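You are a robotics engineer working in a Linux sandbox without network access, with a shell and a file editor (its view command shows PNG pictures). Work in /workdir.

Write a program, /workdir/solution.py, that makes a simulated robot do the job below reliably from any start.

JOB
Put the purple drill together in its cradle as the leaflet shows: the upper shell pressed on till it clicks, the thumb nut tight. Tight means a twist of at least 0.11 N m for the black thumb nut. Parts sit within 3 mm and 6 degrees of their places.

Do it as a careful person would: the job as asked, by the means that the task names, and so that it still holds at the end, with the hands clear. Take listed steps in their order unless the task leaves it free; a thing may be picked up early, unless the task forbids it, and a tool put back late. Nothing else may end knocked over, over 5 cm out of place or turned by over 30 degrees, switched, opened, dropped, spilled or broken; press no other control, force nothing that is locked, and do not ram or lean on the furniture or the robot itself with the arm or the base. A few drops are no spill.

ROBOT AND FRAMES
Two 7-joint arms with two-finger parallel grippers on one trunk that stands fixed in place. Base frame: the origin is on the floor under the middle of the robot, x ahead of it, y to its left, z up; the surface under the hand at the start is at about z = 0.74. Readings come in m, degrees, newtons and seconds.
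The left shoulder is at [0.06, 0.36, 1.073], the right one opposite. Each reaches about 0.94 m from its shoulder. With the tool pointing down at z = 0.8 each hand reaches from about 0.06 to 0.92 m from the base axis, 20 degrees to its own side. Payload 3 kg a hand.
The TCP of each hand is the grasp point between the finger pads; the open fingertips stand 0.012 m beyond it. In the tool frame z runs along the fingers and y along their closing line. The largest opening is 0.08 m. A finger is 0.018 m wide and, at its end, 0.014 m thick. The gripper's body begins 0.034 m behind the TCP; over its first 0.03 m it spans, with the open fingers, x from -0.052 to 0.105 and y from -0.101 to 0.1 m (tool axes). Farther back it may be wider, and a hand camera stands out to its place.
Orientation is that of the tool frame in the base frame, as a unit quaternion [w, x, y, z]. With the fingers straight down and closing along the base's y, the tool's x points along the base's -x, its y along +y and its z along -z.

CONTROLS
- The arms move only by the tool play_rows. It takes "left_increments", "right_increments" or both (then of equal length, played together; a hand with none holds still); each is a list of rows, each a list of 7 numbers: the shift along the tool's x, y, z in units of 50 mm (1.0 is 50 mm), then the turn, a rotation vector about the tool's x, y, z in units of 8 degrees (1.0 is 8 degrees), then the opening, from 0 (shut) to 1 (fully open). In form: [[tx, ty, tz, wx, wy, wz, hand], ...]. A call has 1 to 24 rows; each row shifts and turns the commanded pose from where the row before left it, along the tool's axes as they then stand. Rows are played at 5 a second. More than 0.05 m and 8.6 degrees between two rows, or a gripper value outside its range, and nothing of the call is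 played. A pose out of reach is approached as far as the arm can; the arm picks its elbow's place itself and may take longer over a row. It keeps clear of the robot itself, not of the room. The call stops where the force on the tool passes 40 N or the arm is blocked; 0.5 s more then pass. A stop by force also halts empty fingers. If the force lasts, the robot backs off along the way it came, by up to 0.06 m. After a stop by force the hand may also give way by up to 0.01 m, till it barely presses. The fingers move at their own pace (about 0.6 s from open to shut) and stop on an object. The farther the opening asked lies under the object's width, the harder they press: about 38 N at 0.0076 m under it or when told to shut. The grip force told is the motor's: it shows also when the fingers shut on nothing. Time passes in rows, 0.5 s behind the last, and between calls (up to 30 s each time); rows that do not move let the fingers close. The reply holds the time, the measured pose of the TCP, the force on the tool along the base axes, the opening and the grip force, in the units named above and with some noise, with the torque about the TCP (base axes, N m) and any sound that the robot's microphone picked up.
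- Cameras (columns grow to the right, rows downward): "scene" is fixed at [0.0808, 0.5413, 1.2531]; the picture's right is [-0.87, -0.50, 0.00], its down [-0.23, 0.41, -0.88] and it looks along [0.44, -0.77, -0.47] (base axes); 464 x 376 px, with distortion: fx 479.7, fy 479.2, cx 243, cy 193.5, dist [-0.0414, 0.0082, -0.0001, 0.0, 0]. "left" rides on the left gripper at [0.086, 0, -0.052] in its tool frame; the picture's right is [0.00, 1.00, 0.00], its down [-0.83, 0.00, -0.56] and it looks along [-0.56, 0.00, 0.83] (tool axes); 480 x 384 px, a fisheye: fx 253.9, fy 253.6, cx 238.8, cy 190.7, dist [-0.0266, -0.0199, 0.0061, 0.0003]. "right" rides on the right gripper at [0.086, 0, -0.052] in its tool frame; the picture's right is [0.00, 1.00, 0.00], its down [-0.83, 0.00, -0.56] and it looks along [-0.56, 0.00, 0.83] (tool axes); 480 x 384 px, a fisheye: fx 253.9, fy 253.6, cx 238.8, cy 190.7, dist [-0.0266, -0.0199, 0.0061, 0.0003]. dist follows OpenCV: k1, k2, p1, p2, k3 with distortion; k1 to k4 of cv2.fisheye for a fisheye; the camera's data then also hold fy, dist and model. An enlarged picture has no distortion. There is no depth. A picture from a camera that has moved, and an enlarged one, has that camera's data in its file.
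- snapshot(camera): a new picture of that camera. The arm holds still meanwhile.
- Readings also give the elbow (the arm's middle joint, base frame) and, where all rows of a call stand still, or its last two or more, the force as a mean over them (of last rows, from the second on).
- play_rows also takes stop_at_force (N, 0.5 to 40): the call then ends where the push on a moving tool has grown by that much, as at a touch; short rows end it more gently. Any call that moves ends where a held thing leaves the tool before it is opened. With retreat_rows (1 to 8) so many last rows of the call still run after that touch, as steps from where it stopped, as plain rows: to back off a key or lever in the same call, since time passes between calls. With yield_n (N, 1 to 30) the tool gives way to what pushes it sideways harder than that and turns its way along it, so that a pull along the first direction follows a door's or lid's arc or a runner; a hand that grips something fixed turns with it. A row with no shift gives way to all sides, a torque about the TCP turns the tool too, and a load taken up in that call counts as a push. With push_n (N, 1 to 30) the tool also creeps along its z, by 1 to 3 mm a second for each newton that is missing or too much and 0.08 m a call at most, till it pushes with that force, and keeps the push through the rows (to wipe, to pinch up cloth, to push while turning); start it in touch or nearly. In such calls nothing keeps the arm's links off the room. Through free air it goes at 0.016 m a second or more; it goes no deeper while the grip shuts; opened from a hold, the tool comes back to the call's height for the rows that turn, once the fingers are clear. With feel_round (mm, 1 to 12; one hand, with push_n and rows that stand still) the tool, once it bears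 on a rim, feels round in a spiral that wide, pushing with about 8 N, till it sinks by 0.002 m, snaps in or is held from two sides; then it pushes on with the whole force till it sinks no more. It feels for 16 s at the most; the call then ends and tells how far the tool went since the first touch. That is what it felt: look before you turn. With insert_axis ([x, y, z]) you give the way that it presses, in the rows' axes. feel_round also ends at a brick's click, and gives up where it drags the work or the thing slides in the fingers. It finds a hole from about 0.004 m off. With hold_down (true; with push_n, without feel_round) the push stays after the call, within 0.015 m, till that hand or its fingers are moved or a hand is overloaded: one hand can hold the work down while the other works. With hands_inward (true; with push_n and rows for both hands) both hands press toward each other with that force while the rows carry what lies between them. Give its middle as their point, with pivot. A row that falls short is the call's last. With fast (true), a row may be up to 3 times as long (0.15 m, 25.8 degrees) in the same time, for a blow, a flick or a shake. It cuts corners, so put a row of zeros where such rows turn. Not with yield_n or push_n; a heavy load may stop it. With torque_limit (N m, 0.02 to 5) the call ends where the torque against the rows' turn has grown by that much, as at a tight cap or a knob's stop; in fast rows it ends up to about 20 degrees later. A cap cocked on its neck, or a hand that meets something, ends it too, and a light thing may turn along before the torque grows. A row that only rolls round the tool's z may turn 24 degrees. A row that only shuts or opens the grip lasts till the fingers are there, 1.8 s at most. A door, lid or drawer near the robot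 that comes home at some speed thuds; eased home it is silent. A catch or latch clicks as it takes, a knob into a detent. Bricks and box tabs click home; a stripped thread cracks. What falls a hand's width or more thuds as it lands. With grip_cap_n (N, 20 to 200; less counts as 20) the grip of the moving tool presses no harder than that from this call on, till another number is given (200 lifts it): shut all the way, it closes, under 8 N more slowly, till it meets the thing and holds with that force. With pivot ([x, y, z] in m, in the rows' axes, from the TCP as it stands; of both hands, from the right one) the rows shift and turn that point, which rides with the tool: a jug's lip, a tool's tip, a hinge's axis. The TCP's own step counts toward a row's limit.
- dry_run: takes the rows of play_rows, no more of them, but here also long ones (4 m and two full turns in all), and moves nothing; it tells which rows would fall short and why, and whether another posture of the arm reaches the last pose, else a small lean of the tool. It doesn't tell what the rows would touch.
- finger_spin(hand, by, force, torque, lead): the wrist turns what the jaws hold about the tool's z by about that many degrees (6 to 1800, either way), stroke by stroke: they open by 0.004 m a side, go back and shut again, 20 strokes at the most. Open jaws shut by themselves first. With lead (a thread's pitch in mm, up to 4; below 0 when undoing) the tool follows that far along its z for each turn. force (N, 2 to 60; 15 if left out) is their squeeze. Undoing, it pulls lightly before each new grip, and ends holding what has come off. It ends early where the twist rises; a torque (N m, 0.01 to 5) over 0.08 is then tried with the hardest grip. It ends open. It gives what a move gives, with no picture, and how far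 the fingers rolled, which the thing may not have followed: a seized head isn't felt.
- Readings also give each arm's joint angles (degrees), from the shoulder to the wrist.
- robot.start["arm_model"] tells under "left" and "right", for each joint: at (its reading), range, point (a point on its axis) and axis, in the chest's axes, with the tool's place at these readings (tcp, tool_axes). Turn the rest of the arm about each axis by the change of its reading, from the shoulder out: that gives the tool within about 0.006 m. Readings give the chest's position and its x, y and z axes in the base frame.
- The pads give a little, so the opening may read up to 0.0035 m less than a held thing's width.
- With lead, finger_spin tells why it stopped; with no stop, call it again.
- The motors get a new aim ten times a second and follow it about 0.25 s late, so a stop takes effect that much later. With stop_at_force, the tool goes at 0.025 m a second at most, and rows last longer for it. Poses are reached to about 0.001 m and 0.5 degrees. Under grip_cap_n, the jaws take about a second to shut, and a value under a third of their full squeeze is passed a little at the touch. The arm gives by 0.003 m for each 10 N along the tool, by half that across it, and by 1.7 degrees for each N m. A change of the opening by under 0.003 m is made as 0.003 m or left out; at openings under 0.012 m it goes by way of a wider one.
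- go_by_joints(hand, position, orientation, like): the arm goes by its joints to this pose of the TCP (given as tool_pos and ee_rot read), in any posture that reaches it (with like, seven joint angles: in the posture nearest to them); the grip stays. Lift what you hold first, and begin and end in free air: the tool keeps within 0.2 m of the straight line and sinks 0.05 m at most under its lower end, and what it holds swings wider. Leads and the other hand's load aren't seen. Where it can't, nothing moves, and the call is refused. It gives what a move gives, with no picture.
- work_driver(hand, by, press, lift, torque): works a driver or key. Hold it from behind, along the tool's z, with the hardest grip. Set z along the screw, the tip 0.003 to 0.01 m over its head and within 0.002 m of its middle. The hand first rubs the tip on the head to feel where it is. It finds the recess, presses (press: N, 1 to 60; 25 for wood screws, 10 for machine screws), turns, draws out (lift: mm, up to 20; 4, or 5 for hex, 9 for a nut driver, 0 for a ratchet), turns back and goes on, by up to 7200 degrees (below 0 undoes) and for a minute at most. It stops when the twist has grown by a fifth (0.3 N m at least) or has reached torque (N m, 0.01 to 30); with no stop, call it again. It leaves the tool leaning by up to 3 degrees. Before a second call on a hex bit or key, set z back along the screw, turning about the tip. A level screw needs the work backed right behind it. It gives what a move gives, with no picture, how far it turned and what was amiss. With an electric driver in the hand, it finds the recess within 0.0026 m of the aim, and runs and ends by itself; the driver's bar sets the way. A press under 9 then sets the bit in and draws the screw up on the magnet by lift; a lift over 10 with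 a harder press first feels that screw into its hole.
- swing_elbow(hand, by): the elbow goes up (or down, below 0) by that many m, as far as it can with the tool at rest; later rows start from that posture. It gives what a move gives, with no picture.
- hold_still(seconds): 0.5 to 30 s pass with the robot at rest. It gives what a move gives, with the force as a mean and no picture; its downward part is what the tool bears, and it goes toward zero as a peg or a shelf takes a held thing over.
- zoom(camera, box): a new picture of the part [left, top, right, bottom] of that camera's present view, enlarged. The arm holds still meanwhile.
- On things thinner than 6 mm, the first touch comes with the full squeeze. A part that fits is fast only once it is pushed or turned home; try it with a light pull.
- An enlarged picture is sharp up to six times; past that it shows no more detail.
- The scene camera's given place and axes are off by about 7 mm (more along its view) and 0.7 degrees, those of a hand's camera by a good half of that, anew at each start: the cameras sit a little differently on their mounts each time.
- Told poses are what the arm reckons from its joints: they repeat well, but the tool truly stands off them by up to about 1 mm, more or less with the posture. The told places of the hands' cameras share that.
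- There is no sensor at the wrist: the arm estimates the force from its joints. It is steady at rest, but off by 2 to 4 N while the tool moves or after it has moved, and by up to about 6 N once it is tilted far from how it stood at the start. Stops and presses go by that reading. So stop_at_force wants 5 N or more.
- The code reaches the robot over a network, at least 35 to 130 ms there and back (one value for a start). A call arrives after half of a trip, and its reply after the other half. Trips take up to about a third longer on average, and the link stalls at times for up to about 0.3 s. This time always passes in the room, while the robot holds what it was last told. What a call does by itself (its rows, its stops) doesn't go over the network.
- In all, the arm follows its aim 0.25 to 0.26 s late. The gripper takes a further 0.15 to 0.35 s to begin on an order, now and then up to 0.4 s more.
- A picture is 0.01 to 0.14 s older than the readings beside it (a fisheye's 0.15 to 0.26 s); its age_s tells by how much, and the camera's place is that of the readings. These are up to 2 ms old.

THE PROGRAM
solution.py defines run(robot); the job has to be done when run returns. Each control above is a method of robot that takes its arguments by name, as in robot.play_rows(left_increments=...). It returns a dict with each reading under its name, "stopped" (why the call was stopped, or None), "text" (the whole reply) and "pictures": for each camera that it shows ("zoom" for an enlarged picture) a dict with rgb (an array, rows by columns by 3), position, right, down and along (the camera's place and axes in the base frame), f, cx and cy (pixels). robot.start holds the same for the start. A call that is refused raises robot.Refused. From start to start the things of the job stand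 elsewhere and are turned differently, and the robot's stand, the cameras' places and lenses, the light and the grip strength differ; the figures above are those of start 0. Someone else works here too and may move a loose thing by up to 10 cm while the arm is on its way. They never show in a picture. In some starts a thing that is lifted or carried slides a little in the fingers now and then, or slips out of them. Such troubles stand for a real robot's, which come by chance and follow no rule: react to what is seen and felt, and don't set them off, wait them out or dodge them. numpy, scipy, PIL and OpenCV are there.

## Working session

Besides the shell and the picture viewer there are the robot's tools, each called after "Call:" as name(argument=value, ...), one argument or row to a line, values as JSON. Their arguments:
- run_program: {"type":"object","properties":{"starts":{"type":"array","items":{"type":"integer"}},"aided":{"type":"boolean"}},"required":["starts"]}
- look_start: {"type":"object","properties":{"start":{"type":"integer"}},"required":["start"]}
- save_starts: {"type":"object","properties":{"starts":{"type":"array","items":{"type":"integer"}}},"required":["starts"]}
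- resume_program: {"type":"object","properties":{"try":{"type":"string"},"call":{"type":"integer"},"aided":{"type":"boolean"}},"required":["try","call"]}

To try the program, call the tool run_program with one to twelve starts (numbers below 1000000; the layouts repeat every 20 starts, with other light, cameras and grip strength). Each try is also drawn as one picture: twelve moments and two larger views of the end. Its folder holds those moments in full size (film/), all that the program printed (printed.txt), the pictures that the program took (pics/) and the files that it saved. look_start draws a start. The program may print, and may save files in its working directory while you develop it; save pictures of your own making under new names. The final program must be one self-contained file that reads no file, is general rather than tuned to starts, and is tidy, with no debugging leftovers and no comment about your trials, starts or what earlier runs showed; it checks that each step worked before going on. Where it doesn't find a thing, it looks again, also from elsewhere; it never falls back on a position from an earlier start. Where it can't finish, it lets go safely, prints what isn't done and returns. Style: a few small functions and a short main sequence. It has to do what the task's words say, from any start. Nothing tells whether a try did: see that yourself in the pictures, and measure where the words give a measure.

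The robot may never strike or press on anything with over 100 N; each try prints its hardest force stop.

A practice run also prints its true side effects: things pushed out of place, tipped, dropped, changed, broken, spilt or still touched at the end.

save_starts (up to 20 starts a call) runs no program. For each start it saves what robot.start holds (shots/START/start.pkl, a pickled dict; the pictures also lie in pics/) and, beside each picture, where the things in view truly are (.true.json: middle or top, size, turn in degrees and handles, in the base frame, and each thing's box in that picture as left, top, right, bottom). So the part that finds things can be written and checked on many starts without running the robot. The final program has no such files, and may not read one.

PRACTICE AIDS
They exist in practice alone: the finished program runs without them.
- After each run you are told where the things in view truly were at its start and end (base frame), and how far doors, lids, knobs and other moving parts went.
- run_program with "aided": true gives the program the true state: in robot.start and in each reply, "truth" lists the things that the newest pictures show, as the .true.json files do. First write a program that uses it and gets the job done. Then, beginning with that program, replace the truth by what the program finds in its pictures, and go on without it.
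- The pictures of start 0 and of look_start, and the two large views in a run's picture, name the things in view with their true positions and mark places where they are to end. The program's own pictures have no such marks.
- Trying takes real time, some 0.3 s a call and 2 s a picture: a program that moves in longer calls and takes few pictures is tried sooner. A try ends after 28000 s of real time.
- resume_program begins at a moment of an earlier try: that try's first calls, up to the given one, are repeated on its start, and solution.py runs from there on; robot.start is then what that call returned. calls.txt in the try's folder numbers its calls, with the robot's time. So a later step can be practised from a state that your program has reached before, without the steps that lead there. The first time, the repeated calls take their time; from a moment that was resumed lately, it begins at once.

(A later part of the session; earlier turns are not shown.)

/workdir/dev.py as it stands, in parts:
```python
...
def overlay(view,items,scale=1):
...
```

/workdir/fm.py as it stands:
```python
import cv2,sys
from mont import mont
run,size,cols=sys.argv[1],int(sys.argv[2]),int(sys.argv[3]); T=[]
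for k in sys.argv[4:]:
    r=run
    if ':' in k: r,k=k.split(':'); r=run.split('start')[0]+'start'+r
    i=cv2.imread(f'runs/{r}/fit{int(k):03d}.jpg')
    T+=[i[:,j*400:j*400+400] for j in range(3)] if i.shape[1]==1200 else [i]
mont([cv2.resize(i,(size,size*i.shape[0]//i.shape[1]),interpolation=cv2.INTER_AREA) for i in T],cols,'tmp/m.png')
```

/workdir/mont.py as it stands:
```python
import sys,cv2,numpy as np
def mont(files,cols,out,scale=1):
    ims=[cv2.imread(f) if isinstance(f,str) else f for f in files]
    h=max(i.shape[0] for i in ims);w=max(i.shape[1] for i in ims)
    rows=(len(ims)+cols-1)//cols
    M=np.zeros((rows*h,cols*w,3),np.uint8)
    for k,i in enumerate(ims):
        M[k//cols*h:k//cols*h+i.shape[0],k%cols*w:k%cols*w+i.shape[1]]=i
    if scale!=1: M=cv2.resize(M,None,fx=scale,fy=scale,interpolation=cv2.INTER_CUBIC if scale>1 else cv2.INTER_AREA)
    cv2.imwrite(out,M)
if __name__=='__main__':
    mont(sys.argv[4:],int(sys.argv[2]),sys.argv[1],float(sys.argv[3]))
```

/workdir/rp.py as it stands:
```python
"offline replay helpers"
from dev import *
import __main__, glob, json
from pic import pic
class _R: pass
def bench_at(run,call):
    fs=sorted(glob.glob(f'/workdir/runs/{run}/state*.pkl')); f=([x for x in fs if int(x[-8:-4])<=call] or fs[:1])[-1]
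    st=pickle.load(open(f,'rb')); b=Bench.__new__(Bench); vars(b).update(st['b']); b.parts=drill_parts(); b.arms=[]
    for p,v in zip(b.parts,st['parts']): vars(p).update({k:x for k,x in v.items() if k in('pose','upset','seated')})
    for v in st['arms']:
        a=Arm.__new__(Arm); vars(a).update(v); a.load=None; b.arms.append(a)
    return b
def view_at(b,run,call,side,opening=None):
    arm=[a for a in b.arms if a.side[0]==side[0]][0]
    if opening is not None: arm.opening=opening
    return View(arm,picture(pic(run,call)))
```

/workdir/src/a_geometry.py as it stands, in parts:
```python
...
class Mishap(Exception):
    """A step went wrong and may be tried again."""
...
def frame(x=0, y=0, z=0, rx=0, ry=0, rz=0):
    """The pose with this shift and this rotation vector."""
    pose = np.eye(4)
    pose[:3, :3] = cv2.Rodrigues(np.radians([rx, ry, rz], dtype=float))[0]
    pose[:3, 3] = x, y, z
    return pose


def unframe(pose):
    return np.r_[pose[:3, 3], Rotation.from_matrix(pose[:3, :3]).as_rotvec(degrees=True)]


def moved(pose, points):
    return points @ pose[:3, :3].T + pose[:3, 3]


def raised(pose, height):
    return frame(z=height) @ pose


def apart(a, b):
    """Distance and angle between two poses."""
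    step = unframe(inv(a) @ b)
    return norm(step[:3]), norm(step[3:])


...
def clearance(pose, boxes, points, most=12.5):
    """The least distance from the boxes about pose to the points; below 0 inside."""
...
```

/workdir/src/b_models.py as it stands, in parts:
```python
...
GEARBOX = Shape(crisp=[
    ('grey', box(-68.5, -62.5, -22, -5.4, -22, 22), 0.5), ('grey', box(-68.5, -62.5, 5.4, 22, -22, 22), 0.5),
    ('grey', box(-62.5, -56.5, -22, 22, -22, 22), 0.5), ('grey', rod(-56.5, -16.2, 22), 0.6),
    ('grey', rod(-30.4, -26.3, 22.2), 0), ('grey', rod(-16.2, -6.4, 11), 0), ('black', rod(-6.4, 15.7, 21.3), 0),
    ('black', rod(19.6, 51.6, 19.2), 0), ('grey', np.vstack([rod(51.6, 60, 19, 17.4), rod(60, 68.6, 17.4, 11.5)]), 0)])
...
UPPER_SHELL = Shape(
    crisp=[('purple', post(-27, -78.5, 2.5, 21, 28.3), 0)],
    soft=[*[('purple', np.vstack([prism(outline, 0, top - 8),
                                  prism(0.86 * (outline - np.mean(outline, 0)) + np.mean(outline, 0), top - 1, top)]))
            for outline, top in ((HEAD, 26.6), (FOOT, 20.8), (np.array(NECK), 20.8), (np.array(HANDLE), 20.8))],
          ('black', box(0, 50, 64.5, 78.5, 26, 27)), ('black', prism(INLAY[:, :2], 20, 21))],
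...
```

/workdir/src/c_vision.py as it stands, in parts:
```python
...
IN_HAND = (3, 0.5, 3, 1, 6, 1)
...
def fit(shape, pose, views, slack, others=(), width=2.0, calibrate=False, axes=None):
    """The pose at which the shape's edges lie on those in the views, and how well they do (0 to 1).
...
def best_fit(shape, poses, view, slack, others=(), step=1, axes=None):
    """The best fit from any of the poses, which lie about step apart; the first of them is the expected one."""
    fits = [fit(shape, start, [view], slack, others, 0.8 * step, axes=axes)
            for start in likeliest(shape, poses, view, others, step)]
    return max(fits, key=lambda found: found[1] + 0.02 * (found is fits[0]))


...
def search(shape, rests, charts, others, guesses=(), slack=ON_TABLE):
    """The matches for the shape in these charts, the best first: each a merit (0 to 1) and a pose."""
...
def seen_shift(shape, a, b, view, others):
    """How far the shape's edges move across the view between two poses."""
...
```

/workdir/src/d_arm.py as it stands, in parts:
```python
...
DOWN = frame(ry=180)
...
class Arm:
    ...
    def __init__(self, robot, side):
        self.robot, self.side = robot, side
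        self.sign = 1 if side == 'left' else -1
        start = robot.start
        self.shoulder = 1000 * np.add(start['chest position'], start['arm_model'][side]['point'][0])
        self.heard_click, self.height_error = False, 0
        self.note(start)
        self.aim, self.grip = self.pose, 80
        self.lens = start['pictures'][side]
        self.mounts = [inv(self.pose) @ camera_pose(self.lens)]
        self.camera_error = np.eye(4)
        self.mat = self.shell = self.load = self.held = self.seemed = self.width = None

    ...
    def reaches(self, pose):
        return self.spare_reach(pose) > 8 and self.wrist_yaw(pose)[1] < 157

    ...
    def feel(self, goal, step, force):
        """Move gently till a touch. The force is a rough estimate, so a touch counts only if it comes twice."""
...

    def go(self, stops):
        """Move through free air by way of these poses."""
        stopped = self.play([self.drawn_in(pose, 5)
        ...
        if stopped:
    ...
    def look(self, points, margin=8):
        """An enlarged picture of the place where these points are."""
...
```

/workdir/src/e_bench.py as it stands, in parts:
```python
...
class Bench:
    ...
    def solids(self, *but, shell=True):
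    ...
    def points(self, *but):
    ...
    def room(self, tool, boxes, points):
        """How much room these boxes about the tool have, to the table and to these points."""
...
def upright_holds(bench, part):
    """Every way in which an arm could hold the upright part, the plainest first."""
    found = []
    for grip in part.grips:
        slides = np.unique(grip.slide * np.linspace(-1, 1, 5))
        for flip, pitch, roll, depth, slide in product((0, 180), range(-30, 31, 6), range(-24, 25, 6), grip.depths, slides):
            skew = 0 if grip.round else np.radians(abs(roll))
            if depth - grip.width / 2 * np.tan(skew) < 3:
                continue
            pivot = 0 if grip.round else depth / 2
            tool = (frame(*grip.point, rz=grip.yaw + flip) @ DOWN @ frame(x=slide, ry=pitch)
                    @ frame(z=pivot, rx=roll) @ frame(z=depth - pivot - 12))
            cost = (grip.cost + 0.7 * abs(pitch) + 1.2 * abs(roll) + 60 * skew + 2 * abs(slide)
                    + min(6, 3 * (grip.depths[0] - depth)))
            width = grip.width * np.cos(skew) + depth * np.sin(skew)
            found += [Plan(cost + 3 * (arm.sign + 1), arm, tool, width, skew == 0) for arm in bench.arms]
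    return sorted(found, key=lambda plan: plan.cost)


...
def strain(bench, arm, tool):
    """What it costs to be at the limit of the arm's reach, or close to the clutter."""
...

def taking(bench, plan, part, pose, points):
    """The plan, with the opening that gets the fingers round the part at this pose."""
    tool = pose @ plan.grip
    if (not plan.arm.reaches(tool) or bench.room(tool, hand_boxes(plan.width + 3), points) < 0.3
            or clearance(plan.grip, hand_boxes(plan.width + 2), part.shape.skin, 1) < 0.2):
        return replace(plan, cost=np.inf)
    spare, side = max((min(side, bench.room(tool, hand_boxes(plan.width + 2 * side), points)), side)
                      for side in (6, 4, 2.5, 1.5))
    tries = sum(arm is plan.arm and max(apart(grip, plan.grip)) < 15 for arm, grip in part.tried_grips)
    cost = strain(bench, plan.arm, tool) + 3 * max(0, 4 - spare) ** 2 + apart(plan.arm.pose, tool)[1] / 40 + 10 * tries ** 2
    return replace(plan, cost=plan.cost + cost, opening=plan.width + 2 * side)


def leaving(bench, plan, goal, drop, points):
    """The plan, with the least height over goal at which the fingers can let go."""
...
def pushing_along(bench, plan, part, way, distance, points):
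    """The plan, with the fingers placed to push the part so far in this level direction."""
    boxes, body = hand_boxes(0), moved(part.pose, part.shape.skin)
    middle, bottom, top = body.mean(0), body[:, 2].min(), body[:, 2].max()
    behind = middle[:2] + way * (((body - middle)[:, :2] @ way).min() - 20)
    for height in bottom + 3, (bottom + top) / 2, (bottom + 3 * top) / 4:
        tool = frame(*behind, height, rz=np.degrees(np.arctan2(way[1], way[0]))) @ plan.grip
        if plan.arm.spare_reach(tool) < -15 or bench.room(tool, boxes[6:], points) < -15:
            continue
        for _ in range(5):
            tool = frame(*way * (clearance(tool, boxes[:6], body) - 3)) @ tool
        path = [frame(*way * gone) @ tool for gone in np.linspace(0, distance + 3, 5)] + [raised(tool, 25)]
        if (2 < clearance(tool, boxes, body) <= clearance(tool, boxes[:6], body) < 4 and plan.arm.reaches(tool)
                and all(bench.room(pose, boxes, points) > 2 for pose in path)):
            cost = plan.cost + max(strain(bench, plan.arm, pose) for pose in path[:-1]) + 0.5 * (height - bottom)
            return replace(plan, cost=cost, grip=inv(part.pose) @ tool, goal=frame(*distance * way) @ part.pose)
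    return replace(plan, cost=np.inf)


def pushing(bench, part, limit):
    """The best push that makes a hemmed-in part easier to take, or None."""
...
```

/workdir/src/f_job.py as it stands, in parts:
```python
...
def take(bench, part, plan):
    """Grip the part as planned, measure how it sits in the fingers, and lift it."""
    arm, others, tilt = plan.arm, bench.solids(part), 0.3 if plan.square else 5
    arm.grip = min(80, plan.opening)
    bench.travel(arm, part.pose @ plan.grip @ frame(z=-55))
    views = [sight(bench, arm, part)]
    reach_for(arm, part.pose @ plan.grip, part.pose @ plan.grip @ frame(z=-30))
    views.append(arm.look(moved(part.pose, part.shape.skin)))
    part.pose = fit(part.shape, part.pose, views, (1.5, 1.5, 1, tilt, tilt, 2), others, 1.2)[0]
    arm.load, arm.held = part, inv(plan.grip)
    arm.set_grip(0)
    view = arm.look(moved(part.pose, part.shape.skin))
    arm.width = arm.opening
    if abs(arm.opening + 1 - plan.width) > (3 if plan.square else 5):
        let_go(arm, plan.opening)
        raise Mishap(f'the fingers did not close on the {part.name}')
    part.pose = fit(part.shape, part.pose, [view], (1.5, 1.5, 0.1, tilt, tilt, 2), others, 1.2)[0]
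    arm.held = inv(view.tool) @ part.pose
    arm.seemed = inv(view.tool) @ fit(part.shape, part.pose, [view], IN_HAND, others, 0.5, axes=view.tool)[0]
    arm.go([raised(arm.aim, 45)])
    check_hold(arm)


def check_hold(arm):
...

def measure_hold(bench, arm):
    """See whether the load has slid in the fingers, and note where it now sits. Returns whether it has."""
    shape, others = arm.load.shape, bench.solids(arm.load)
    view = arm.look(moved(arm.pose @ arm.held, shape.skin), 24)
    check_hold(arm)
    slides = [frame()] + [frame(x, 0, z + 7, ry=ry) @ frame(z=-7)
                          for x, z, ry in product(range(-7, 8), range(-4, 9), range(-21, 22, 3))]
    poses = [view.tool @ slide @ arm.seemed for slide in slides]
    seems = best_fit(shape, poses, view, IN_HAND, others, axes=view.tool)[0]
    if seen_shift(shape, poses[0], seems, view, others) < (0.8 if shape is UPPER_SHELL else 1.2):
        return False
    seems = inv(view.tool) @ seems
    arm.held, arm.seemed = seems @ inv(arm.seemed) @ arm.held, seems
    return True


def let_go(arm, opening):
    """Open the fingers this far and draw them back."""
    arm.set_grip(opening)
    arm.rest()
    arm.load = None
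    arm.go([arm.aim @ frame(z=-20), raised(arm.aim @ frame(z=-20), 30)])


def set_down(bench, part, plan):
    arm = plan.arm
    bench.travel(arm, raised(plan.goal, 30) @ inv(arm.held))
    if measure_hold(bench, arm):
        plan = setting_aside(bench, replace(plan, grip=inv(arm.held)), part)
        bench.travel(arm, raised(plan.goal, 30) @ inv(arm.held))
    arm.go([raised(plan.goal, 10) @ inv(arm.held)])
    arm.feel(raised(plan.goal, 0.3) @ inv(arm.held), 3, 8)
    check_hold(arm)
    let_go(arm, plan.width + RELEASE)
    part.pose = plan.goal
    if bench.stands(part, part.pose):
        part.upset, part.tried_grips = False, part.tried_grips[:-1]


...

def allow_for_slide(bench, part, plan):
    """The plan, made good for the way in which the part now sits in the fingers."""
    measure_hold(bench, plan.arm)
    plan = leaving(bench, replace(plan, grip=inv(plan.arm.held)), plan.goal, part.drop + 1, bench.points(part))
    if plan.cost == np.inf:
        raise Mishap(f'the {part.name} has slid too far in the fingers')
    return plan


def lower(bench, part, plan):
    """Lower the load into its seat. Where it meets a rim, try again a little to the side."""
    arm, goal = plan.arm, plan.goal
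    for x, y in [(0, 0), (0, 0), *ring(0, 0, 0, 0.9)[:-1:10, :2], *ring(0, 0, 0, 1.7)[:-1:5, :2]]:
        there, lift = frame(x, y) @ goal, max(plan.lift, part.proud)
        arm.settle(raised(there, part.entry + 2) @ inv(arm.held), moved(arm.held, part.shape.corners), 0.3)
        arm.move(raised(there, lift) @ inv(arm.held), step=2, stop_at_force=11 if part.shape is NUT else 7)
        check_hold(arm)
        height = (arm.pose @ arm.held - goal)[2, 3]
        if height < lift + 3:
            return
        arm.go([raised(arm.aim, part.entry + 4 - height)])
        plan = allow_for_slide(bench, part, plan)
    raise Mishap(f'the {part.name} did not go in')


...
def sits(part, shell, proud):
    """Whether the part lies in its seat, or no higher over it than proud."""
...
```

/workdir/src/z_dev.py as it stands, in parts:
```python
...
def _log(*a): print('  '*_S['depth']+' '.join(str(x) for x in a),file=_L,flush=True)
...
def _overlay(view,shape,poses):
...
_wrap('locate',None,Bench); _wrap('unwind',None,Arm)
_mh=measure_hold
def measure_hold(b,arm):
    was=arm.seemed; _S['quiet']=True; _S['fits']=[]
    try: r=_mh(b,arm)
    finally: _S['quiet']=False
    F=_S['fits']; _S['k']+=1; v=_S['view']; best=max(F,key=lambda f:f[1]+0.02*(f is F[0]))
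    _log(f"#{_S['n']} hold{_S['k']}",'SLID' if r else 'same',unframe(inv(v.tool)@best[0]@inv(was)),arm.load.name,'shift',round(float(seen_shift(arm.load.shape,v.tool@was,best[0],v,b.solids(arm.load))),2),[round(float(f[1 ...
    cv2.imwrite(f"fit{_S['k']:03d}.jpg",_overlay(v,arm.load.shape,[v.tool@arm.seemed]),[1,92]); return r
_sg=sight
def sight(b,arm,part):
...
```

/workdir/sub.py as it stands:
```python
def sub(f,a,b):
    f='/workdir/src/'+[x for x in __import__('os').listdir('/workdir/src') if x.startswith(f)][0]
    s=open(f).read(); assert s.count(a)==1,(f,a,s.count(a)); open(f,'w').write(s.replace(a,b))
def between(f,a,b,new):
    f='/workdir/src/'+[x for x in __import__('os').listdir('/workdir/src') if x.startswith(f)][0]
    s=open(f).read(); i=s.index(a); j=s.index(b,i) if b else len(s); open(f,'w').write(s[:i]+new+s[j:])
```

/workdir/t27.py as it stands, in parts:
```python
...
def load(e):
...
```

```bash
cd /workdir && ./lg3 028_start3 119 400 175 | head -90
```

```text
spot upper shell [684.7 201.1 739.8 0 0. 29.4] err [-1.3 -1.9 -0.7] yaw 1.4 tilt 0
spot gearbox [892.3 -356.3 761.9 0 0 -141.7] err [-0.7 -1.3 -0.1] yaw 0.3 tilt 0
spot motor [559.4 36.2 758.1 0 0 0.9] err [0.4 0.2 0.1] yaw 0.9 tilt 0
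spot bit holder [776.7 -314.4 745.8 0 0 121.5] err [-0.3 -1.4 -0.2] yaw -0.5 tilt 0
spot direction slider [544.5 -52.8 768.8 0 0. -81.2] err [0.5 -0.8 -0.2] yaw 0.8 tilt 0
spot trigger switch [706. -383.2 751.8 0 0. -165. ] err [-0.5 -0.8 -0.2] yaw 0.0 tilt 0
spot speed board [480.3 -324.1 750.8 0 0 66.1] err [1.3 -3.1 -0.2] yaw 179.1 tilt 0
spot contact block [593.3 -183.1 750.8 0 0. 160.1] err [-0.2 -1. -0.2] yaw 1.1 tilt 0
spot work light [576.7 -229.4 749.8 0 0 -114.7] err [-0.4 -0.9 -0.2] yaw 0.3 tilt 0
spot thumb nut [675.2 -285.3 748.8 0 0 8.1] err [0.2 -1.3 -0.2] yaw 62.1 tilt 0
#119 [292s] place gearbox
spot gearbox [893.2 -355.7 761.8 0 0 -141.5] err [0.2 -0.7 -0.2] yaw 0.5 tilt 0
plan right cost 46 pitch 24 roll 5 w 43 open 55 lift 5 seat goal [840.3 -79.8 778.8 -0.1 0 -89.9]
#130 fit3 LOWER_SHELL moved [0.2 0.1 -0.1 0 0 0 ] merit 0.85
#134 sight4 [-0.2 0.1 -0.1 0 0.1 0 ] 0.48 err [0.4 -0.6 -0.3] yaw 0.5 tilt 0
#141 fit5 GEARBOX moved [-0.8 0.1 -0.2 0 0.1 0 ] merit 0.53
#144 fit6 GEARBOX moved [-0.9 0.7 0 -0.1 0 0.2] merit 0.62
#144 fit7 GEARBOX moved [-0.1 0 -0.1 -0.9 -0.1 0 ] merit 0.62
held vs plan [-1.9 0.2 0.2 0 0.2 0.3] opening 43.0 err [1.3 0.8 -43.4] yaw 3.7 tilt 16
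#151 hold8 SLID [-8.8 0.2 -3.3 0.1 -2.8 0.3] gearbox shift 7.56 op 43.0
#155 touch7 F [-0.8, -0.3, -2.6] pos [0.84, -0.0968, 0.8018] op 0.043 []
#158 hold9 SLID [-3.9 0.5 6.8 0.2 2.3 0.4] gearbox shift 5.61 op 43.0
#162 touch7 F [-0.3, -1.5, -3.2] pos [0.84, -0.1017, 0.801] op 0.043 []
#165 hold10 same [-0.2 0.2 0.3 0.9 -0.6 1.3] gearbox shift 1.19 op 43.0
#173 touch7 F [-0.4, -0.3, -4.2] pos [0.841, -0.1016, 0.801] op 0.043 []
#176 hold11 same [0.8 0.1 -0.2 0.8 -0.6 1.3] gearbox shift 1.17 op 43.0
#189 touch7 F [-1.3, -1.6, -3.5] pos [0.8401, -0.1012, 0.8006] op 0.043 []
#192 hold12 same [-0.2 0.2 0.3 0.8 -0.6 1.2] gearbox shift 1.17 op 43.0
#205 touch7 F [-0.4, -0.6, -4.0] pos [0.8399, -0.1018, 0.8006] op 0.043 []
#208 hold13 same [-0.3 0.2 0.3 0.9 -0.6 1.2] gearbox shift 1.14 op 43.0
#221 touch7 F [-1.3, -1.0, -3.3] pos [0.8399, -0.1021, 0.8005] op 0.043 []
#224 hold14 SLID [1. 0.1 -0.2 0.9 -0.6 1.2] gearbox shift 1.32 op 43.0
#237 touch7 F [-1.7, -1.2, -4.3] pos [0.8413, -0.1003, 0.8015] op 0.043 []
#240 hold15 same [1.8 0.1 -0.7 0.7 -0.1 0.3] gearbox shift 0.95 op 43.0
#251 touch7 F [-1.9, -0.2, -3.6] pos [0.8416, -0.0994, 0.8015] op 0.043 []
#254 hold16 same [1.8 0.1 -0.7 0.6 -0.1 0.3] gearbox shift 0.96 op 43.0
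#265 touch7 F [1.2, -1.4, -2.0] pos [0.8407, -0.0993, 0.8011] op 0.043 []
#268 hold17 same [1.8 0.1 -0.7 0.6 0 0.3] gearbox shift 0.97 op 43.0
#281 touch7 F [0.3, -0.1, -2.7] pos [0.8392, -0.0999, 0.8011] op 0.043 []
#284 hold18 same [1.9 0.1 -0.7 0.7 0 0.3] gearbox shift 1.02 op 43.0
#297 touch7 F [-0.3, -1.6, -3.6] pos [0.8392, -0.1012, 0.8011] op 0.043 []
#300 hold19 same [1.9 0.1 -0.6 0.6 0 0.3] gearbox shift 1.01 op 43.0
#313 touch7 F [-0.2, -1.0, -3.3] pos [0.839, -0.1028, 0.8011] op 0.043 []
#316 hold20 same [1.9 0.1 -0.6 0.6 0 0.3] gearbox shift 1.02 op 43.0
#324 touch7 F [-0.5, -1.2, -3.7] pos [0.8398, -0.1029, 0.8013] op 0.043 []
#327 hold21 same [2. 0.1 -0.6 0.6 0 0.3] gearbox shift 1.08 op 43.0
#329 touch7 F [-0.8, -2.0, -3.9] pos [0.8414, -0.1017, 0.8017] op 0.043 []
#332 hold22 same [1.7 0.1 -0.5 0.6 0 0.3] gearbox shift 0.96 op 43.0
!! Mishap the gearbox did not go in
#339 hold23 SLID [11.5 -0.4 -3.6 -0.2 3. 1.1] gearbox shift 5.02 op 43.0
#350 [634s] place gearbox
spot gearbox [579. -459.4 761.9 0 0 -148.3] err [0. -0.4 -0.1] yaw -0.3 tilt 0
plan right cost 40 pitch 0 roll 12 w 43 open 55 lift 7 seat goal [840.3 -79.8 778.8 -0.1 0 -89.9]
#360 fit24 LOWER_SHELL moved [0. 0.1 -0.1 0 0 0.6] merit 0.86
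#365 sight25 [-0.2 0.3 -0.1 0 0. 0.1] 0.59 err [0.4 -0.5 -0.2] yaw -0.2 tilt 0
#371 fit26 GEARBOX moved [-0.2 -0.1 -0.2 0 0.3 0 ] merit 0.57
#374 fit27 GEARBOX moved [-0.3 -0.1 0 0 0.3 0.1] merit 0.59
#374 fit28 GEARBOX moved [-0.1 0 0 0 0.1 0 ] merit 0.59
held vs plan [-0.4 0 0.4 0.1 0.6 0.2] opening 43.0 err [0.7 -0.1 -45.4] yaw -0.1 tilt 0
#381 hold29 same [0. 0 0 0 0 -0.1] gearbox shift 0.06 op 43.0
lowered [0.9 0.1 7.6 0.2 -0.2 0 ] lift 7
#399 inspect30 gearbox [-0.2 0.8 -0.6 0.2 0.5 0.4] 0.61 err [0.1 0.5 -0.8] yaw 0.5 tilt 0
#399 [688s] place motor
```

```bash
cd /workdir && ./lg3 028_start19 119 345 175 | head -70
```

```text
spot upper shell [632. 215.2 740.1 0 0 142. ] err [-3. 0.2 -0.4] yaw 0.0 tilt 0
spot gearbox [867.3 -51.4 762.3 0 0 85.2] err [1.3 -1.4 0.3] yaw -0.8 tilt 0
spot motor [431.6 -273.1 758.4 0 0 105. ] err [2.6 -0.1 0.4] yaw -1.0 tilt 0
spot bit holder [833.9 -226.4 746.1 0 0 127.3] err [0.9 -0.4 0.1] yaw -0.7 tilt 0
spot direction slider [511. -58.3 769.1 0 0. 67.9] err [2. -0.3 0.1] yaw 179.9 tilt 0
spot trigger switch [692.7 -274.9 752.1 0 0 131.8] err [2.3 1.5 0.1] yaw -1.2 tilt 0
spot speed board [744.1 -342.4 751.1 0 0 50.6] err [1.1 0.6 0.1] yaw 179.6 tilt 0
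spot contact block [474.3 -149.6 751.1 0 0. -179.2] err [1.2 -0.1 0.1] yaw -0.2 tilt 0
spot work light [579.1 18.5 750.1 0 0 -115. ] err [0 -1. 0.1] yaw 1.0 tilt 0
spot thumb nut [667.5 -131.2 749.1 0 0. 111.9] err [0.5 0.8 0.1] yaw -67.1 tilt 0
#119 [282s] place gearbox
spot gearbox [865.8 -50.8 762.2 0 0 85.3] err [-0.2 -0.8 0.2] yaw -0.7 tilt 0
plan right cost 88 pitch -30 roll 9 w 0 open 0 lift 0 push goal [882. -118.9 762.2 0 0 85.3]
#125 [428s] nudge gearbox
#151 recognise3 [876.2 -87.5 761.5 -0.2 -0.4 86.1] [0.55]
FOUND gearbox [876.2 -87.5 762.3 0 0 86.1] tilt 0 upset False err [0.2 -0.5 0.3] yaw -0.9 tilt 0
spot gearbox [876. -87.2 762.2 0 0 86.2] err [0. -0.2 0.2] yaw -0.8 tilt 0
plan right cost 84 pitch -30 roll 9 w 0 open 0 lift 0 push goal [882.2 -111.4 762.2 0 0 86.2]
#157 [577s] nudge gearbox
#183 recognise4 [877.1 -89. 761.8 -0.2 -0.3 85.4] [0.56]
FOUND gearbox [877.1 -89. 762.3 0 0 85.4] tilt 0 upset False err [1.1 -1. 0.3] yaw -0.6 tilt 0
spot gearbox [876.9 -88.7 762.2 0 0 85.5] err [0.9 -0.7 0.2] yaw -0.5 tilt 0
plan right cost 84 pitch -30 roll 9 w 0 open 0 lift 0 push goal [882.7 -113. 762.2 0 0 85.5]
#189 [731s] nudge gearbox
#216 recognise5 [877.6 -89.3 761.6 -0.3 -0.3 85.1] [0.56]
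FOUND gearbox [877.6 -89.3 762.3 0 0 85.1] tilt 0 upset False err [0.6 -1.3 0.3] yaw -0.9 tilt 0
spot gearbox [877.3 -88.9 762.2 0 0 85.2] err [0.3 -0.9 0.2] yaw -0.8 tilt 0
plan right cost 84 pitch -30 roll 9 w 0 open 0 lift 0 push goal [882.9 -113.3 762.2 0 0 85.2]
#222 [902s] nudge gearbox
#258 recognise6 [878.1 -90.3 761.6 -0.2 -0.4 84.5] [0.54]
FOUND gearbox [878.1 -90.3 762.3 0 0 84.5] tilt 0 upset False err [1.1 -0.3 0.3] yaw -0.5 tilt 0
spot gearbox [877.9 -90.1 762.2 0 0 84.5] err [0.9 -0.1 0.2] yaw -0.5 tilt 0
plan right cost 83 pitch -30 roll 9 w 0 open 0 lift 0 push goal [883.4 -114.5 762.2 0 0 84.5]
#264 [987s] nudge gearbox
#299 recognise7 [881.7 -103.8 761.6 -0.1 -0.3 78.3] [0.59]
FOUND gearbox [881.7 -103.8 762.3 0 0 78.3] tilt 0 upset False err [0.7 -0.8 0.3] yaw -0.7 tilt 0
spot gearbox [881.6 -103.5 762.2 0 0 78.3] err [0.6 -0.5 0.2] yaw -0.7 tilt 0
plan right cost 54 pitch 12 roll 12 w 44 open 56 lift 0 set down goal [560. -300. 762.3 0 0. 0 ]
#310 sight8 [0.3 -0.5 -0.1 0 0 -0.1] 0.55 err [1.1 -0.3 0.1] yaw -0.8 tilt 0
#318 fit9 GEARBOX moved [0.1 0 0 0.1 -0.1 0 ] merit 0.55
#321 fit10 GEARBOX moved [0.1 -0.1 0 0. 0 0 ] merit 0.57
#321 fit11 GEARBOX moved [0. 0 0 0. 0 -0.] merit 0.57
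held vs plan [0.1 0 0.2 0.1 -0.5 0.1] opening 43.2 err [-1.8 0.9 -41.9] yaw 2.2 tilt 4
#328 hold12 SLID [-2. 0 -1.3 -0.7 8.3 0.2] gearbox shift 5.63 op 43.2
#334 touch8 F [-1.1, -0.5, -1.9] pos [0.5597, -0.4248, 0.7698] op 0.0432 []
#335 touch8 F [-1.0, -0.1, -2.5] pos [0.5589, -0.4251, 0.7698] op 0.0432 []
spot gearbox [562.5 -382.1 762.2 0 0 87.3] err [0.5 -0.1 0.2] yaw -0.7 tilt 0
plan right cost 9 pitch 0 roll 0 w 43 open 55 lift 0 seat goal [789.7 -80.5 779. 0.1 0 -90.5]
```

```bash
cd /workdir && python fm.py 028_start3 480 3 6 8 9 14 22 23
```

```text
(no output)
```

View /workdir/tmp/m.png

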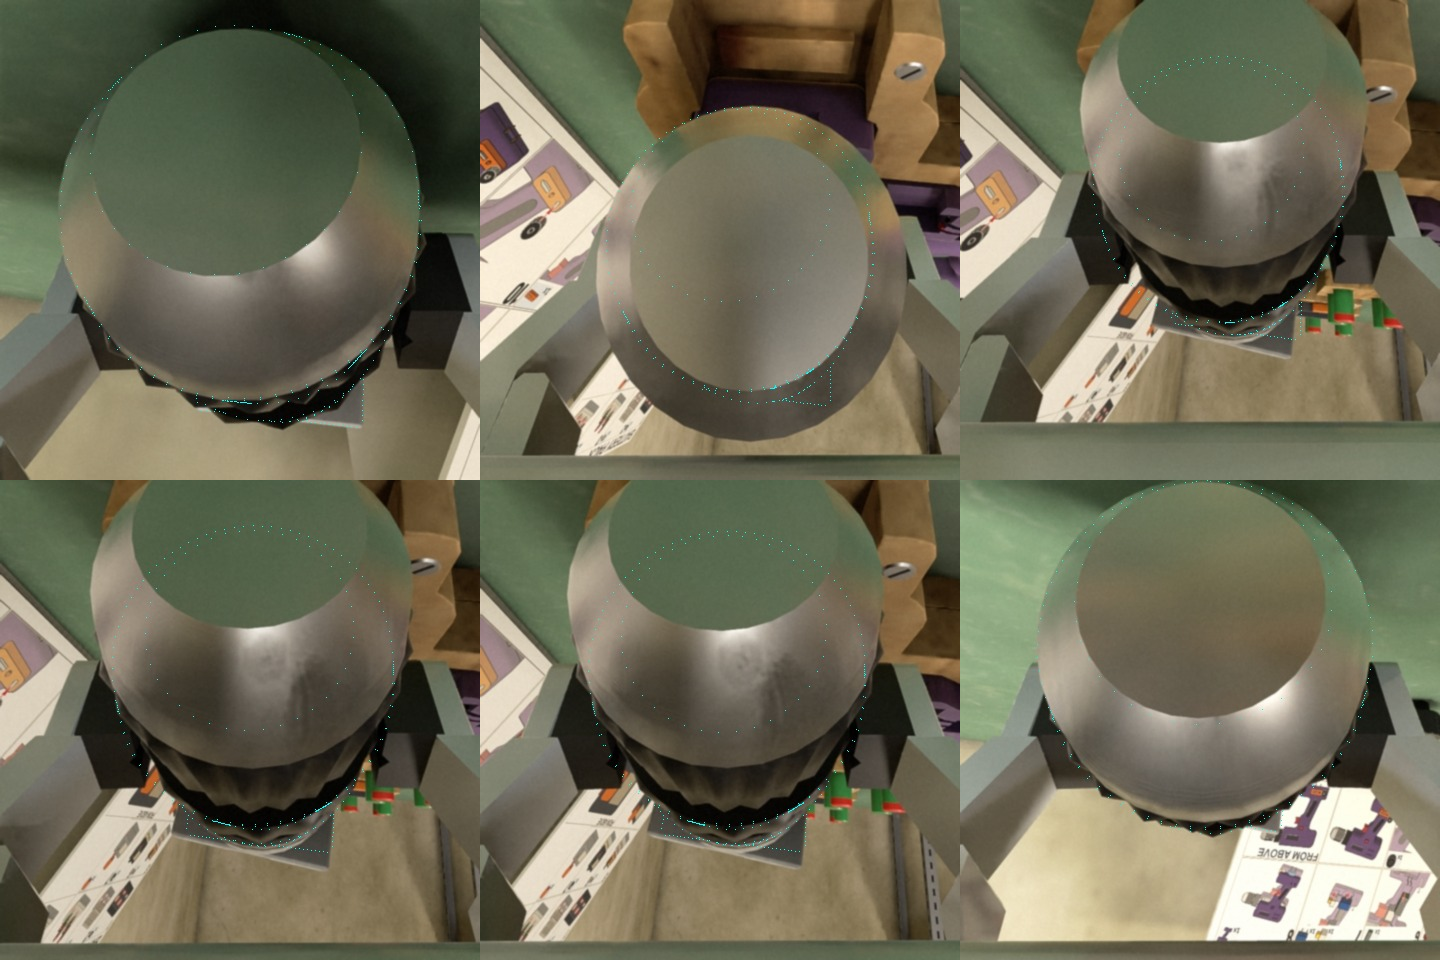

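```bash
cd /workdir && grep -h "hold[0-9]" runs/028_start3/log.txt | head -18 | sed 's/^ *//; s/  */ /g' | cut -c1-150; python - <<'EOF'
import re,glob
R=[]
for f in sorted(glob.glob('/workdir/runs/02[5-8]*/log.txt')):
    m0=None
    for l in open(f):
        m=re.search(r'fit\d+ (\w+) moved.*merit ([0-9.]+)',l)
        if m and m.group(1)!='LOWER_SHELL': m0=float(m.group(2))
        m=re.search(r'#(\d+) hold\d+ (\w+) (\[.*?\]) (.*) shift ([0-9.]+) (\[.*?\])',l)
        if m and m0:
            ms=eval(m.group(6)); R.append((max(ms)/m0,max(ms),m0,f.split('/')[3],m.group(1),m.group(2),m.group(4),m.group(5),m.group(3)))
R.sort(); print(len(R))
for r in R[:45]: print(f'{r[0]:.2f}',*r[1:])
EOF
```

```text
#151 hold8 SLID [-8.8 0.2 -3.3 0.1 -2.8 0.3] gearbox shift 7.56 [0.1, 0.27, 0.27, 0.22, 0.35, 0.25, 0.3] op 43.0
#158 hold9 SLID [-3.9 0.5 6.8 0.2 2.3 0.4] gearbox shift 5.61 [0.28, 0.26, 0.32, 0.27, 0.3, 0.27, 0.35] op 43.0
#165 hold10 same [-0.2 0.2 0.3 0.9 -0.6 1.3] gearbox shift 1.19 [0.44, 0.32, 0.32, 0.3, 0.28, 0.28, 0.28] op 43.0
#176 hold11 same [ 0.8 0.1 -0.2 0.8 -0.6 1.3] gearbox shift 1.17 [0.43, 0.31, 0.28, 0.33, 0.28, 0.32, 0.29] op 43.0
#192 hold12 same [-0.2 0.2 0.3 0.8 -0.6 1.2] gearbox shift 1.17 [0.44, 0.28, 0.3, 0.28, 0.28, 0.32, 0.28] op 43.0
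#208 hold13 same [-0.3 0.2 0.3 0.9 -0.6 1.2] gearbox shift 1.14 [0.44, 0.33, 0.29, 0.29, 0.31, 0.3, 0.3] op 43.0
#224 hold14 SLID [ 1. 0.1 -0.2 0.9 -0.6 1.2] gearbox shift 1.32 [0.44, 0.29, 0.28, 0.3, 0.29, 0.32, 0.3] op 43.0
#240 hold15 same [ 1.8 0.1 -0.7 0.7 -0.1 0.3] gearbox shift 0.95 [0.48, 0.46, 0.49, 0.33, 0.49, 0.46, 0.33] op 43.0
#254 hold16 same [ 1.8 0.1 -0.7 0.6 -0.1 0.3] gearbox shift 0.96 [0.48, 0.46, 0.49, 0.34, 0.49, 0.47, 0.32] op 43.0
#268 hold17 same [ 1.8 0.1 -0.7 0.6 -0. 0.3] gearbox shift 0.97 [0.48, 0.46, 0.49, 0.33, 0.48, 0.46, 0.3] op 43.0
#284 hold18 same [ 1.9 0.1 -0.7 0.7 -0. 0.3] gearbox shift 1.02 [0.48, 0.46, 0.49, 0.46, 0.33, 0.49, 0.28] op 43.0
#300 hold19 same [ 1.9 0.1 -0.6 0.6 -0. 0.3] gearbox shift 1.01 [0.48, 0.47, 0.47, 0.49, 0.49, 0.33, 0.45] op 43.0
#316 hold20 same [ 1.9 0.1 -0.6 0.6 -0. 0.3] gearbox shift 1.02 [0.48, 0.47, 0.46, 0.49, 0.49, 0.28, 0.46] op 43.0
#327 hold21 same [ 2. 0.1 -0.6 0.6 -0. 0.3] gearbox shift 1.08 [0.49, 0.47, 0.47, 0.49, 0.5, 0.28, 0.33] op 43.0
#332 hold22 same [ 1.7 0.1 -0.5 0.6 -0. 0.3] gearbox shift 0.96 [0.48, 0.46, 0.45, 0.49, 0.49, 0.33, 0.3] op 43.0
#339 hold23 SLID [11.5 -0.4 -3.6 -0.2 3. 1.1] gearbox shift 5.02 [0.31, 0.26, 0.52, 0.3, 0.37, 0.44, 0.26] op 43.0
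#381 hold29 same [ 0. 0. -0. -0. 0. -0.1] gearbox shift 0.06 [0.55, 0.42, 0.32, 0.42, 0.55, 0.35, 0.34] op 43.0
#424 hold35 same [ 0.1 -0. 0. 0.2 -0. 0.1] motor shift 0.08 [0.75, 0.51, 0.47, 0.75, 0.75, 0.41, 0.75] op 35.4
254
0.56 0.35 0.62 028_start3 151 SLID gearbox 7.56 [-8.8  0.2 -3.3  0.1 -2.8  0.3]
0.56 0.35 0.62 028_start3 158 SLID gearbox 5.61 [-3.9  0.5  6.8  0.2  2.3  0.4]
0.69 0.43 0.62 028_start3 176 same gearbox 1.17 [ 0.8  0.1 -0.2  0.8 -0.6  1.3]
0.71 0.44 0.62 028_start3 165 same gearbox 1.19 [-0.2  0.2  0.3  0.9 -0.6  1.3]
0.71 0.44 0.62 028_start3 192 same gearbox 1.17 [-0.2  0.2  0.3  0.8 -0.6  1.2]
0.71 0.44 0.62 028_start3 208 same gearbox 1.14 [-0.3  0.2  0.3  0.9 -0.6  1.2]
0.71 0.44 0.62 028_start3 224 SLID gearbox 1.32 [ 1.   0.1 -0.2  0.9 -0.6  1.2]
0.79 0.49 0.62 028_start3 240 same gearbox 0.95 [ 1.8  0.1 -0.7  0.7 -0.1  0.3]
0.79 0.49 0.62 028_start3 254 same gearbox 0.96 [ 1.8  0.1 -0.7  0.6 -0.1  0.3]
0.79 0.49 0.62 028_start3 268 same gearbox 0.97 [ 1.8  0.1 -0.7  0.6 -0.   0.3]
0.79 0.49 0.62 028_start3 284 same gearbox 1.02 [ 1.9  0.1 -0.7  0.7 -0.   0.3]
0.79 0.49 0.62 028_start3 300 same gearbox 1.01 [ 1.9  0.1 -0.6  0.6 -0.   0.3]
0.79 0.49 0.62 028_start3 316 same gearbox 1.02 [ 1.9  0.1 -0.6  0.6 -0.   0.3]
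0.79 0.49 0.62 028_start3 332 same gearbox 0.96 [ 1.7  0.1 -0.5  0.6 -0.   0.3]
0.81 0.5 0.62 028_start3 327 same gearbox 1.08 [ 2.   0.1 -0.6  0.6 -0.   0.3]
0.84 0.52 0.62 028_start3 339 SLID gearbox 5.02 [11.5 -0.4 -3.6 -0.2  3.   1.1]
0.86 0.49 0.57 025_start13 1012 same thumb nut 0.19 [-0.8  0.1  0.5  0.2 -0.6 -0. ]
0.88 0.5 0.57 028_start19 328 SLID gearbox 5.63 [-2.  -0.  -1.3 -0.7  8.3  0.2]
0.91 0.71 0.78 025_start13 971 same bit holder 0.11 [-0.2 -0.1  0.2 -0.  -0.1 -0.1]
0.91 0.51 0.56 027_start19 798 same thumb nut 0.67 [ 3.  -0.  -1.9 -0.3  1.8  0. ]
0.92 0.7 0.76 027_start13 575 same bit holder 0.12 [-0.2 -0.1  0.2 -0.  -0.  -0. ]
0.92 0.59 0.64 027_start18 973 same thumb nut 0.07 [-0.3  0.   0.2 -0.  -0.2  0. ]
0.92 0.49 0.53 027_start13 621 same thumb nut 0.07 [ 0.2  0.  -0.1  0.1  0.1 -0. ]
0.93 0.66 0.71 027_start5 201 SLID motor 1.35 [-0.1 -0.6  1.5 -3.4  0.  -0.4]
0.93 0.54 0.58 027_start5 585 same thumb nut 0.05 [-0.   0.   0.  -0.2  0.   0. ]
0.93 0.55 0.59 028_start3 381 same gearbox 0.06 [ 0.   0.  -0.  -0.   0.  -0.1]
0.94 0.72 0.77 027_start5 251 SLID trigger switch 12.06 [  2.1  -0.1  11.1  -0.8 -13.7   0.2]
0.94 0.58 0.62 025_start5 442 same direction slider 0.04 [-0.1 -0.   0.1  0.   0.1  0.1]
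0.94 0.73 0.78 027_start5 532 same bit holder 0.1 [-0.1 -0.   0.1  0.1  0.6 -0. ]
0.94 0.63 0.67 027_start18 552 same direction slider 0.18 [-0.6  0.1  0.2  0.3  0.8  0.2]
0.94 0.63 0.67 028_start14 186 same motor 0.29 [-0.   0.   0.2 -0.2 -0.3 -0. ]
0.94 0.79 0.84 028_start19 641 same speed board 0.15 [-0.6  0.   0.4  0.3 -0.3 -0.1]
0.94 0.67 0.71 025_start5 237 same motor 0.12 [ 0.  -0.   0.1  0.1 -0.1  0. ]
0.95 0.69 0.73 025_start13 288 same motor 0.08 [-0.1  0.   0.1  0.1  0.   0.1]
0.95 0.7 0.74 028_start11 227 same motor 0.07 [-0.1 -0.   0.1 -0.1  0.1  0.1]
0.95 0.72 0.76 027_start13 143 same contact block 0.26 [-1.1 -0.1  0.9  0.  -0.3  0. ]
0.95 0.55 0.58 028_start3 660 same direction slider 0.58 [-0.7  0.   1.1 -0.4  0.4  0.1]
0.95 0.56 0.59 028_start18 803 same thumb nut 0.13 [-0.6 -0.   0.4  0.  -0.4  0.1]
0.95 0.75 0.79 027_start12 458 same speed board 0.12 [-0.5  0.   0.3  0.  -0.3 -0.1]
0.95 0.57 0.6 027_start1 609 same thumb nut 0.19 [-0.7  0.   0.4 -0.1 -0.6  0. ]
0.95 0.58 0.61 025_start13 541 same direction slider 0.1 [ 0.3  0.1 -0.2  0.2 -0.5  0.1]
0.95 0.58 0.61 027_start18 275 same gearbox 0.07 [ 0.1  0.  -0.   0.  -0.   0.1]
0.95 0.8 0.84 027_start1 570 same bit holder 0.03 [ 0.1 -0.  -0.   0.1  0.   0. ]
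0.95 0.81 0.85 028_start14 658 same bit holder 0.1 [-0.1  0.   0.1  0.1 -0.1 -0.2]
0.95 0.82 0.86 028_start3 709 SLID speed board 2.4 [-0.5 -0.1  3.2 -0.2 -0.4 -0.2]
```

```bash
cd /workdir && cat > tmp/e4.py <<'EOF'
import sys; sys.path.insert(0,'/workdir')
from sub import *
sub('e_','''            tool = (frame(*grip.point, rz=grip.yaw + flip) @ DOWN @ frame(x=slide, ry=pitch)
                    @ frame(z=pivot, rx=roll) @ frame(z=depth - pivot - 12))
''','''            tool = (frame(*grip.point, rz=grip.yaw + flip) @ DOWN @ frame(z=pivot, rx=roll)
                    @ frame(x=slide, z=-pivot, ry=pitch) @ frame(z=depth - 12))
''')
sub('e_','''def taking(bench, plan, part, pose, points):''','''def mistrust(part, arm, grip):
    """What it costs to try again what has been tried on this part in vain."""
    return 10 * sum(other is arm and max(apart(tried, grip)) < 15 for other, tried in part.tried_grips) ** 2


def taking(bench, plan, part, pose, points):''')
between('e_','    tries = sum(arm is plan.arm','    return replace(plan, cost=plan.cost + cost, opening','''    cost = (strain(bench, plan.arm, tool) + 3 * max(0, 4 - spare) ** 2 + apart(plan.arm.pose, tool)[1] / 40
            + mistrust(part, plan.arm, plan.grip))
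''')
between('e_','        path = [frame(*way * gone)','    return replace(plan, cost=np.inf)\n\n\ndef pushing(','''        gap, path = clearance(tool, boxes[:6], body), [frame(*way * gone) @ tool for gone in np.linspace(0, distance + 3, 5)]
        head_on = (gap - clearance(frame(*2 * way) @ tool, boxes[:6], body)) / 2
        if (2 < clearance(tool, boxes, body) <= gap < 4 and head_on > 0.7 and plan.arm.reaches(tool)
                and all(bench.room(pose, boxes, points) > 2 for pose in [*path, raised(tool, 25)])):
            grip = inv(part.pose) @ tool
            cost = (max(strain(bench, plan.arm, pose) for pose in path) + 0.5 * (height - bottom) + 50 * (1 - head_on)
                    + 3 * mistrust(part, plan.arm, grip))
            return replace(plan, cost=plan.cost + cost, grip=grip, goal=frame(*distance * way) @ part.pose)
''')
sub('d_','self.held = self.seemed = self.width = None','self.held = self.seemed = self.plainness = self.width = None')
sub('f_','''    arm.seemed = inv(view.tool) @ fit(part.shape, part.pose, [view], IN_HAND, others, 0.5, axes=view.tool)[0]
''','''    seems, arm.plainness = fit(part.shape, part.pose, [view], IN_HAND, others, 0.5, axes=view.tool)
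    arm.seemed = inv(view.tool) @ seems
''')
between('f_','def measure_hold','def let_go','''def measure_hold(bench, arm):
    """See whether the load has slid in the fingers, and note where it now sits. Returns False if that stays unknown."""
    shape, others = arm.load.shape, bench.solids(arm.load)
    view = arm.look(moved(arm.pose @ arm.held, shape.skin), 30)
    check_hold(arm)
    slides = sorted(product(range(-7, 8), range(-4, 10), range(-15, 16, 3)), key=norm)
    for swing in 0, 22, -22, 44, -44:
        poses = [view.tool @ frame(x, 0, z + 7, ry=swing + ry) @ frame(z=-7) @ arm.seemed for x, z, ry in slides]
        seems, merit = best_fit(shape, poses, view, IN_HAND, others, axes=view.tool)
        if merit > 0.8 * arm.plainness:
            if seen_shift(shape, view.tool @ arm.seemed, seems, view, others) > (0.8 if shape is UPPER_SHELL else 1.2):
                seems = inv(view.tool) @ seems
                arm.held, arm.seemed = seems @ inv(arm.seemed) @ arm.held, seems
            return True
    return False


def as_planned(plan):
    return max(apart(plan.grip, inv(plan.arm.held))) < 3


''')
sub('f_','''    if measure_hold(bench, arm):
        plan = setting_aside''','''    if measure_hold(bench, arm) and not as_planned(plan):
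        plan = setting_aside''')
sub('f_','''    arm.go([raised(plan.goal, 10) @ inv(arm.held)])
    arm.feel(raised(plan.goal, 0.3) @ inv(arm.held), 3, 8)
''','''    arm.feel(raised(plan.goal, 0.3) @ inv(arm.held), 4, 8)
''')
between('f_','def allow_for_slide','def lower','''def allow_for_slide(bench, part, plan):
    """The plan, made good for the way in which the part now sits in the fingers."""
    if measure_hold(bench, plan.arm):
        anew = leaving(bench, replace(plan, grip=inv(plan.arm.held)), plan.goal, part.drop + 1, bench.points(part))
        if anew.cost < np.inf or as_planned(plan):
            return anew if anew.cost < np.inf else plan
    raise Mishap(f'the {part.name} has slid too far in the fingers')


''')
between('z_','_mh=measure_hold','_sg=sight','''_mh=measure_hold
def measure_hold(b,arm):
    was=arm.seemed; _S['quiet']=True; _S['fits']=[]
    try: r=_mh(b,arm)
    finally: _S['quiet']=False
    F=_S['fits']; _S['k']+=1; v=_S['view']; best=max(F,key=lambda f:f[1]+0.02*(f is F[0]))
    _log(f"#{_S['n']} hold{_S['k']}",('same' if arm.seemed is was else 'SLID') if r else 'SLID UNKNOWN',unframe(inv(v.tool)@best[0]@inv(was)),arm.load.name,'shift',round(float(seen_shift(arm.load.shape,v.tool@was,best[0],v,b.solids(arm.load))),2),[round(float(f[1]),2) for f in F],'op',round(arm.opening,1),'ratio',round(float(best[1]/arm.plainness),2))
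    cv2.imwrite(f"fit{_S['k']:03d}.jpg",_overlay(v,arm.load.shape,[v.tool@arm.seemed]),[1,92]); return r
''')
EOF
python tmp/e4.py && cat > t40.py <<'EOF'
from rp import *
exec(open('src/f_job.py').read())
run='028_start3'
b=bench_at(run,144)
for a in b.arms: a.height_error=getattr(a,'height_error',0)
arm=b.arms[0]; G=b.parts[0]
v=view_at(b,run,144,'r',43)
G.pose=frame(893.2,-355.7,761.8,rz=-141.5)@frame(-1.9,.9,-.3)
seems,arm.plainness=fit(GEARBOX,G.pose,[v],IN_HAND,b.solids(G),1.2,axes=v.tool); print(arm.plainness)
s0=inv(v.tool)@seems; ims=[]
for call in 151,158,254,339:
    arm.seemed=arm.held=s0; arm.load=G; arm.width=43
    v=view_at(b,run,call,'r',43); arm.look=lambda *a:v
    t=time.time(); r=measure_hold(b,arm); print(r,unframe(arm.seemed@inv(s0)).round(1),time.time()-t)
    ims.append(cv2.resize(overlay(v,[(GEARBOX,v.tool@arm.seemed)]),(400,400)))
cv2.imwrite('tmp/m.png',np.hstack(ims))
EOF
OMP_NUM_THREADS=1 python t40.py; (OMP_NUM_THREADS=1 nohup python t6.py 3 19 16 18 0 1 2 4 5 6 > tmp/a.txt 2>&1 & OMP_NUM_THREADS=1 nohup python t6.py 12 13 10 11 14 15 17 7 8 9 > tmp/b.txt 2>&1 &)
```

```text
0.6227602594148143
False [ 0.  0.  0.  0. -0. -0.] 2.8884243965148926
False [ 0.  0.  0.  0. -0. -0.] 2.8443353176116943
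False [ 0.  0.  0.  0. -0. -0.] 2.9734151363372803
True [-0.1  0.9  0.3  1.5  1.   1.1] 0.5950367450714111
```

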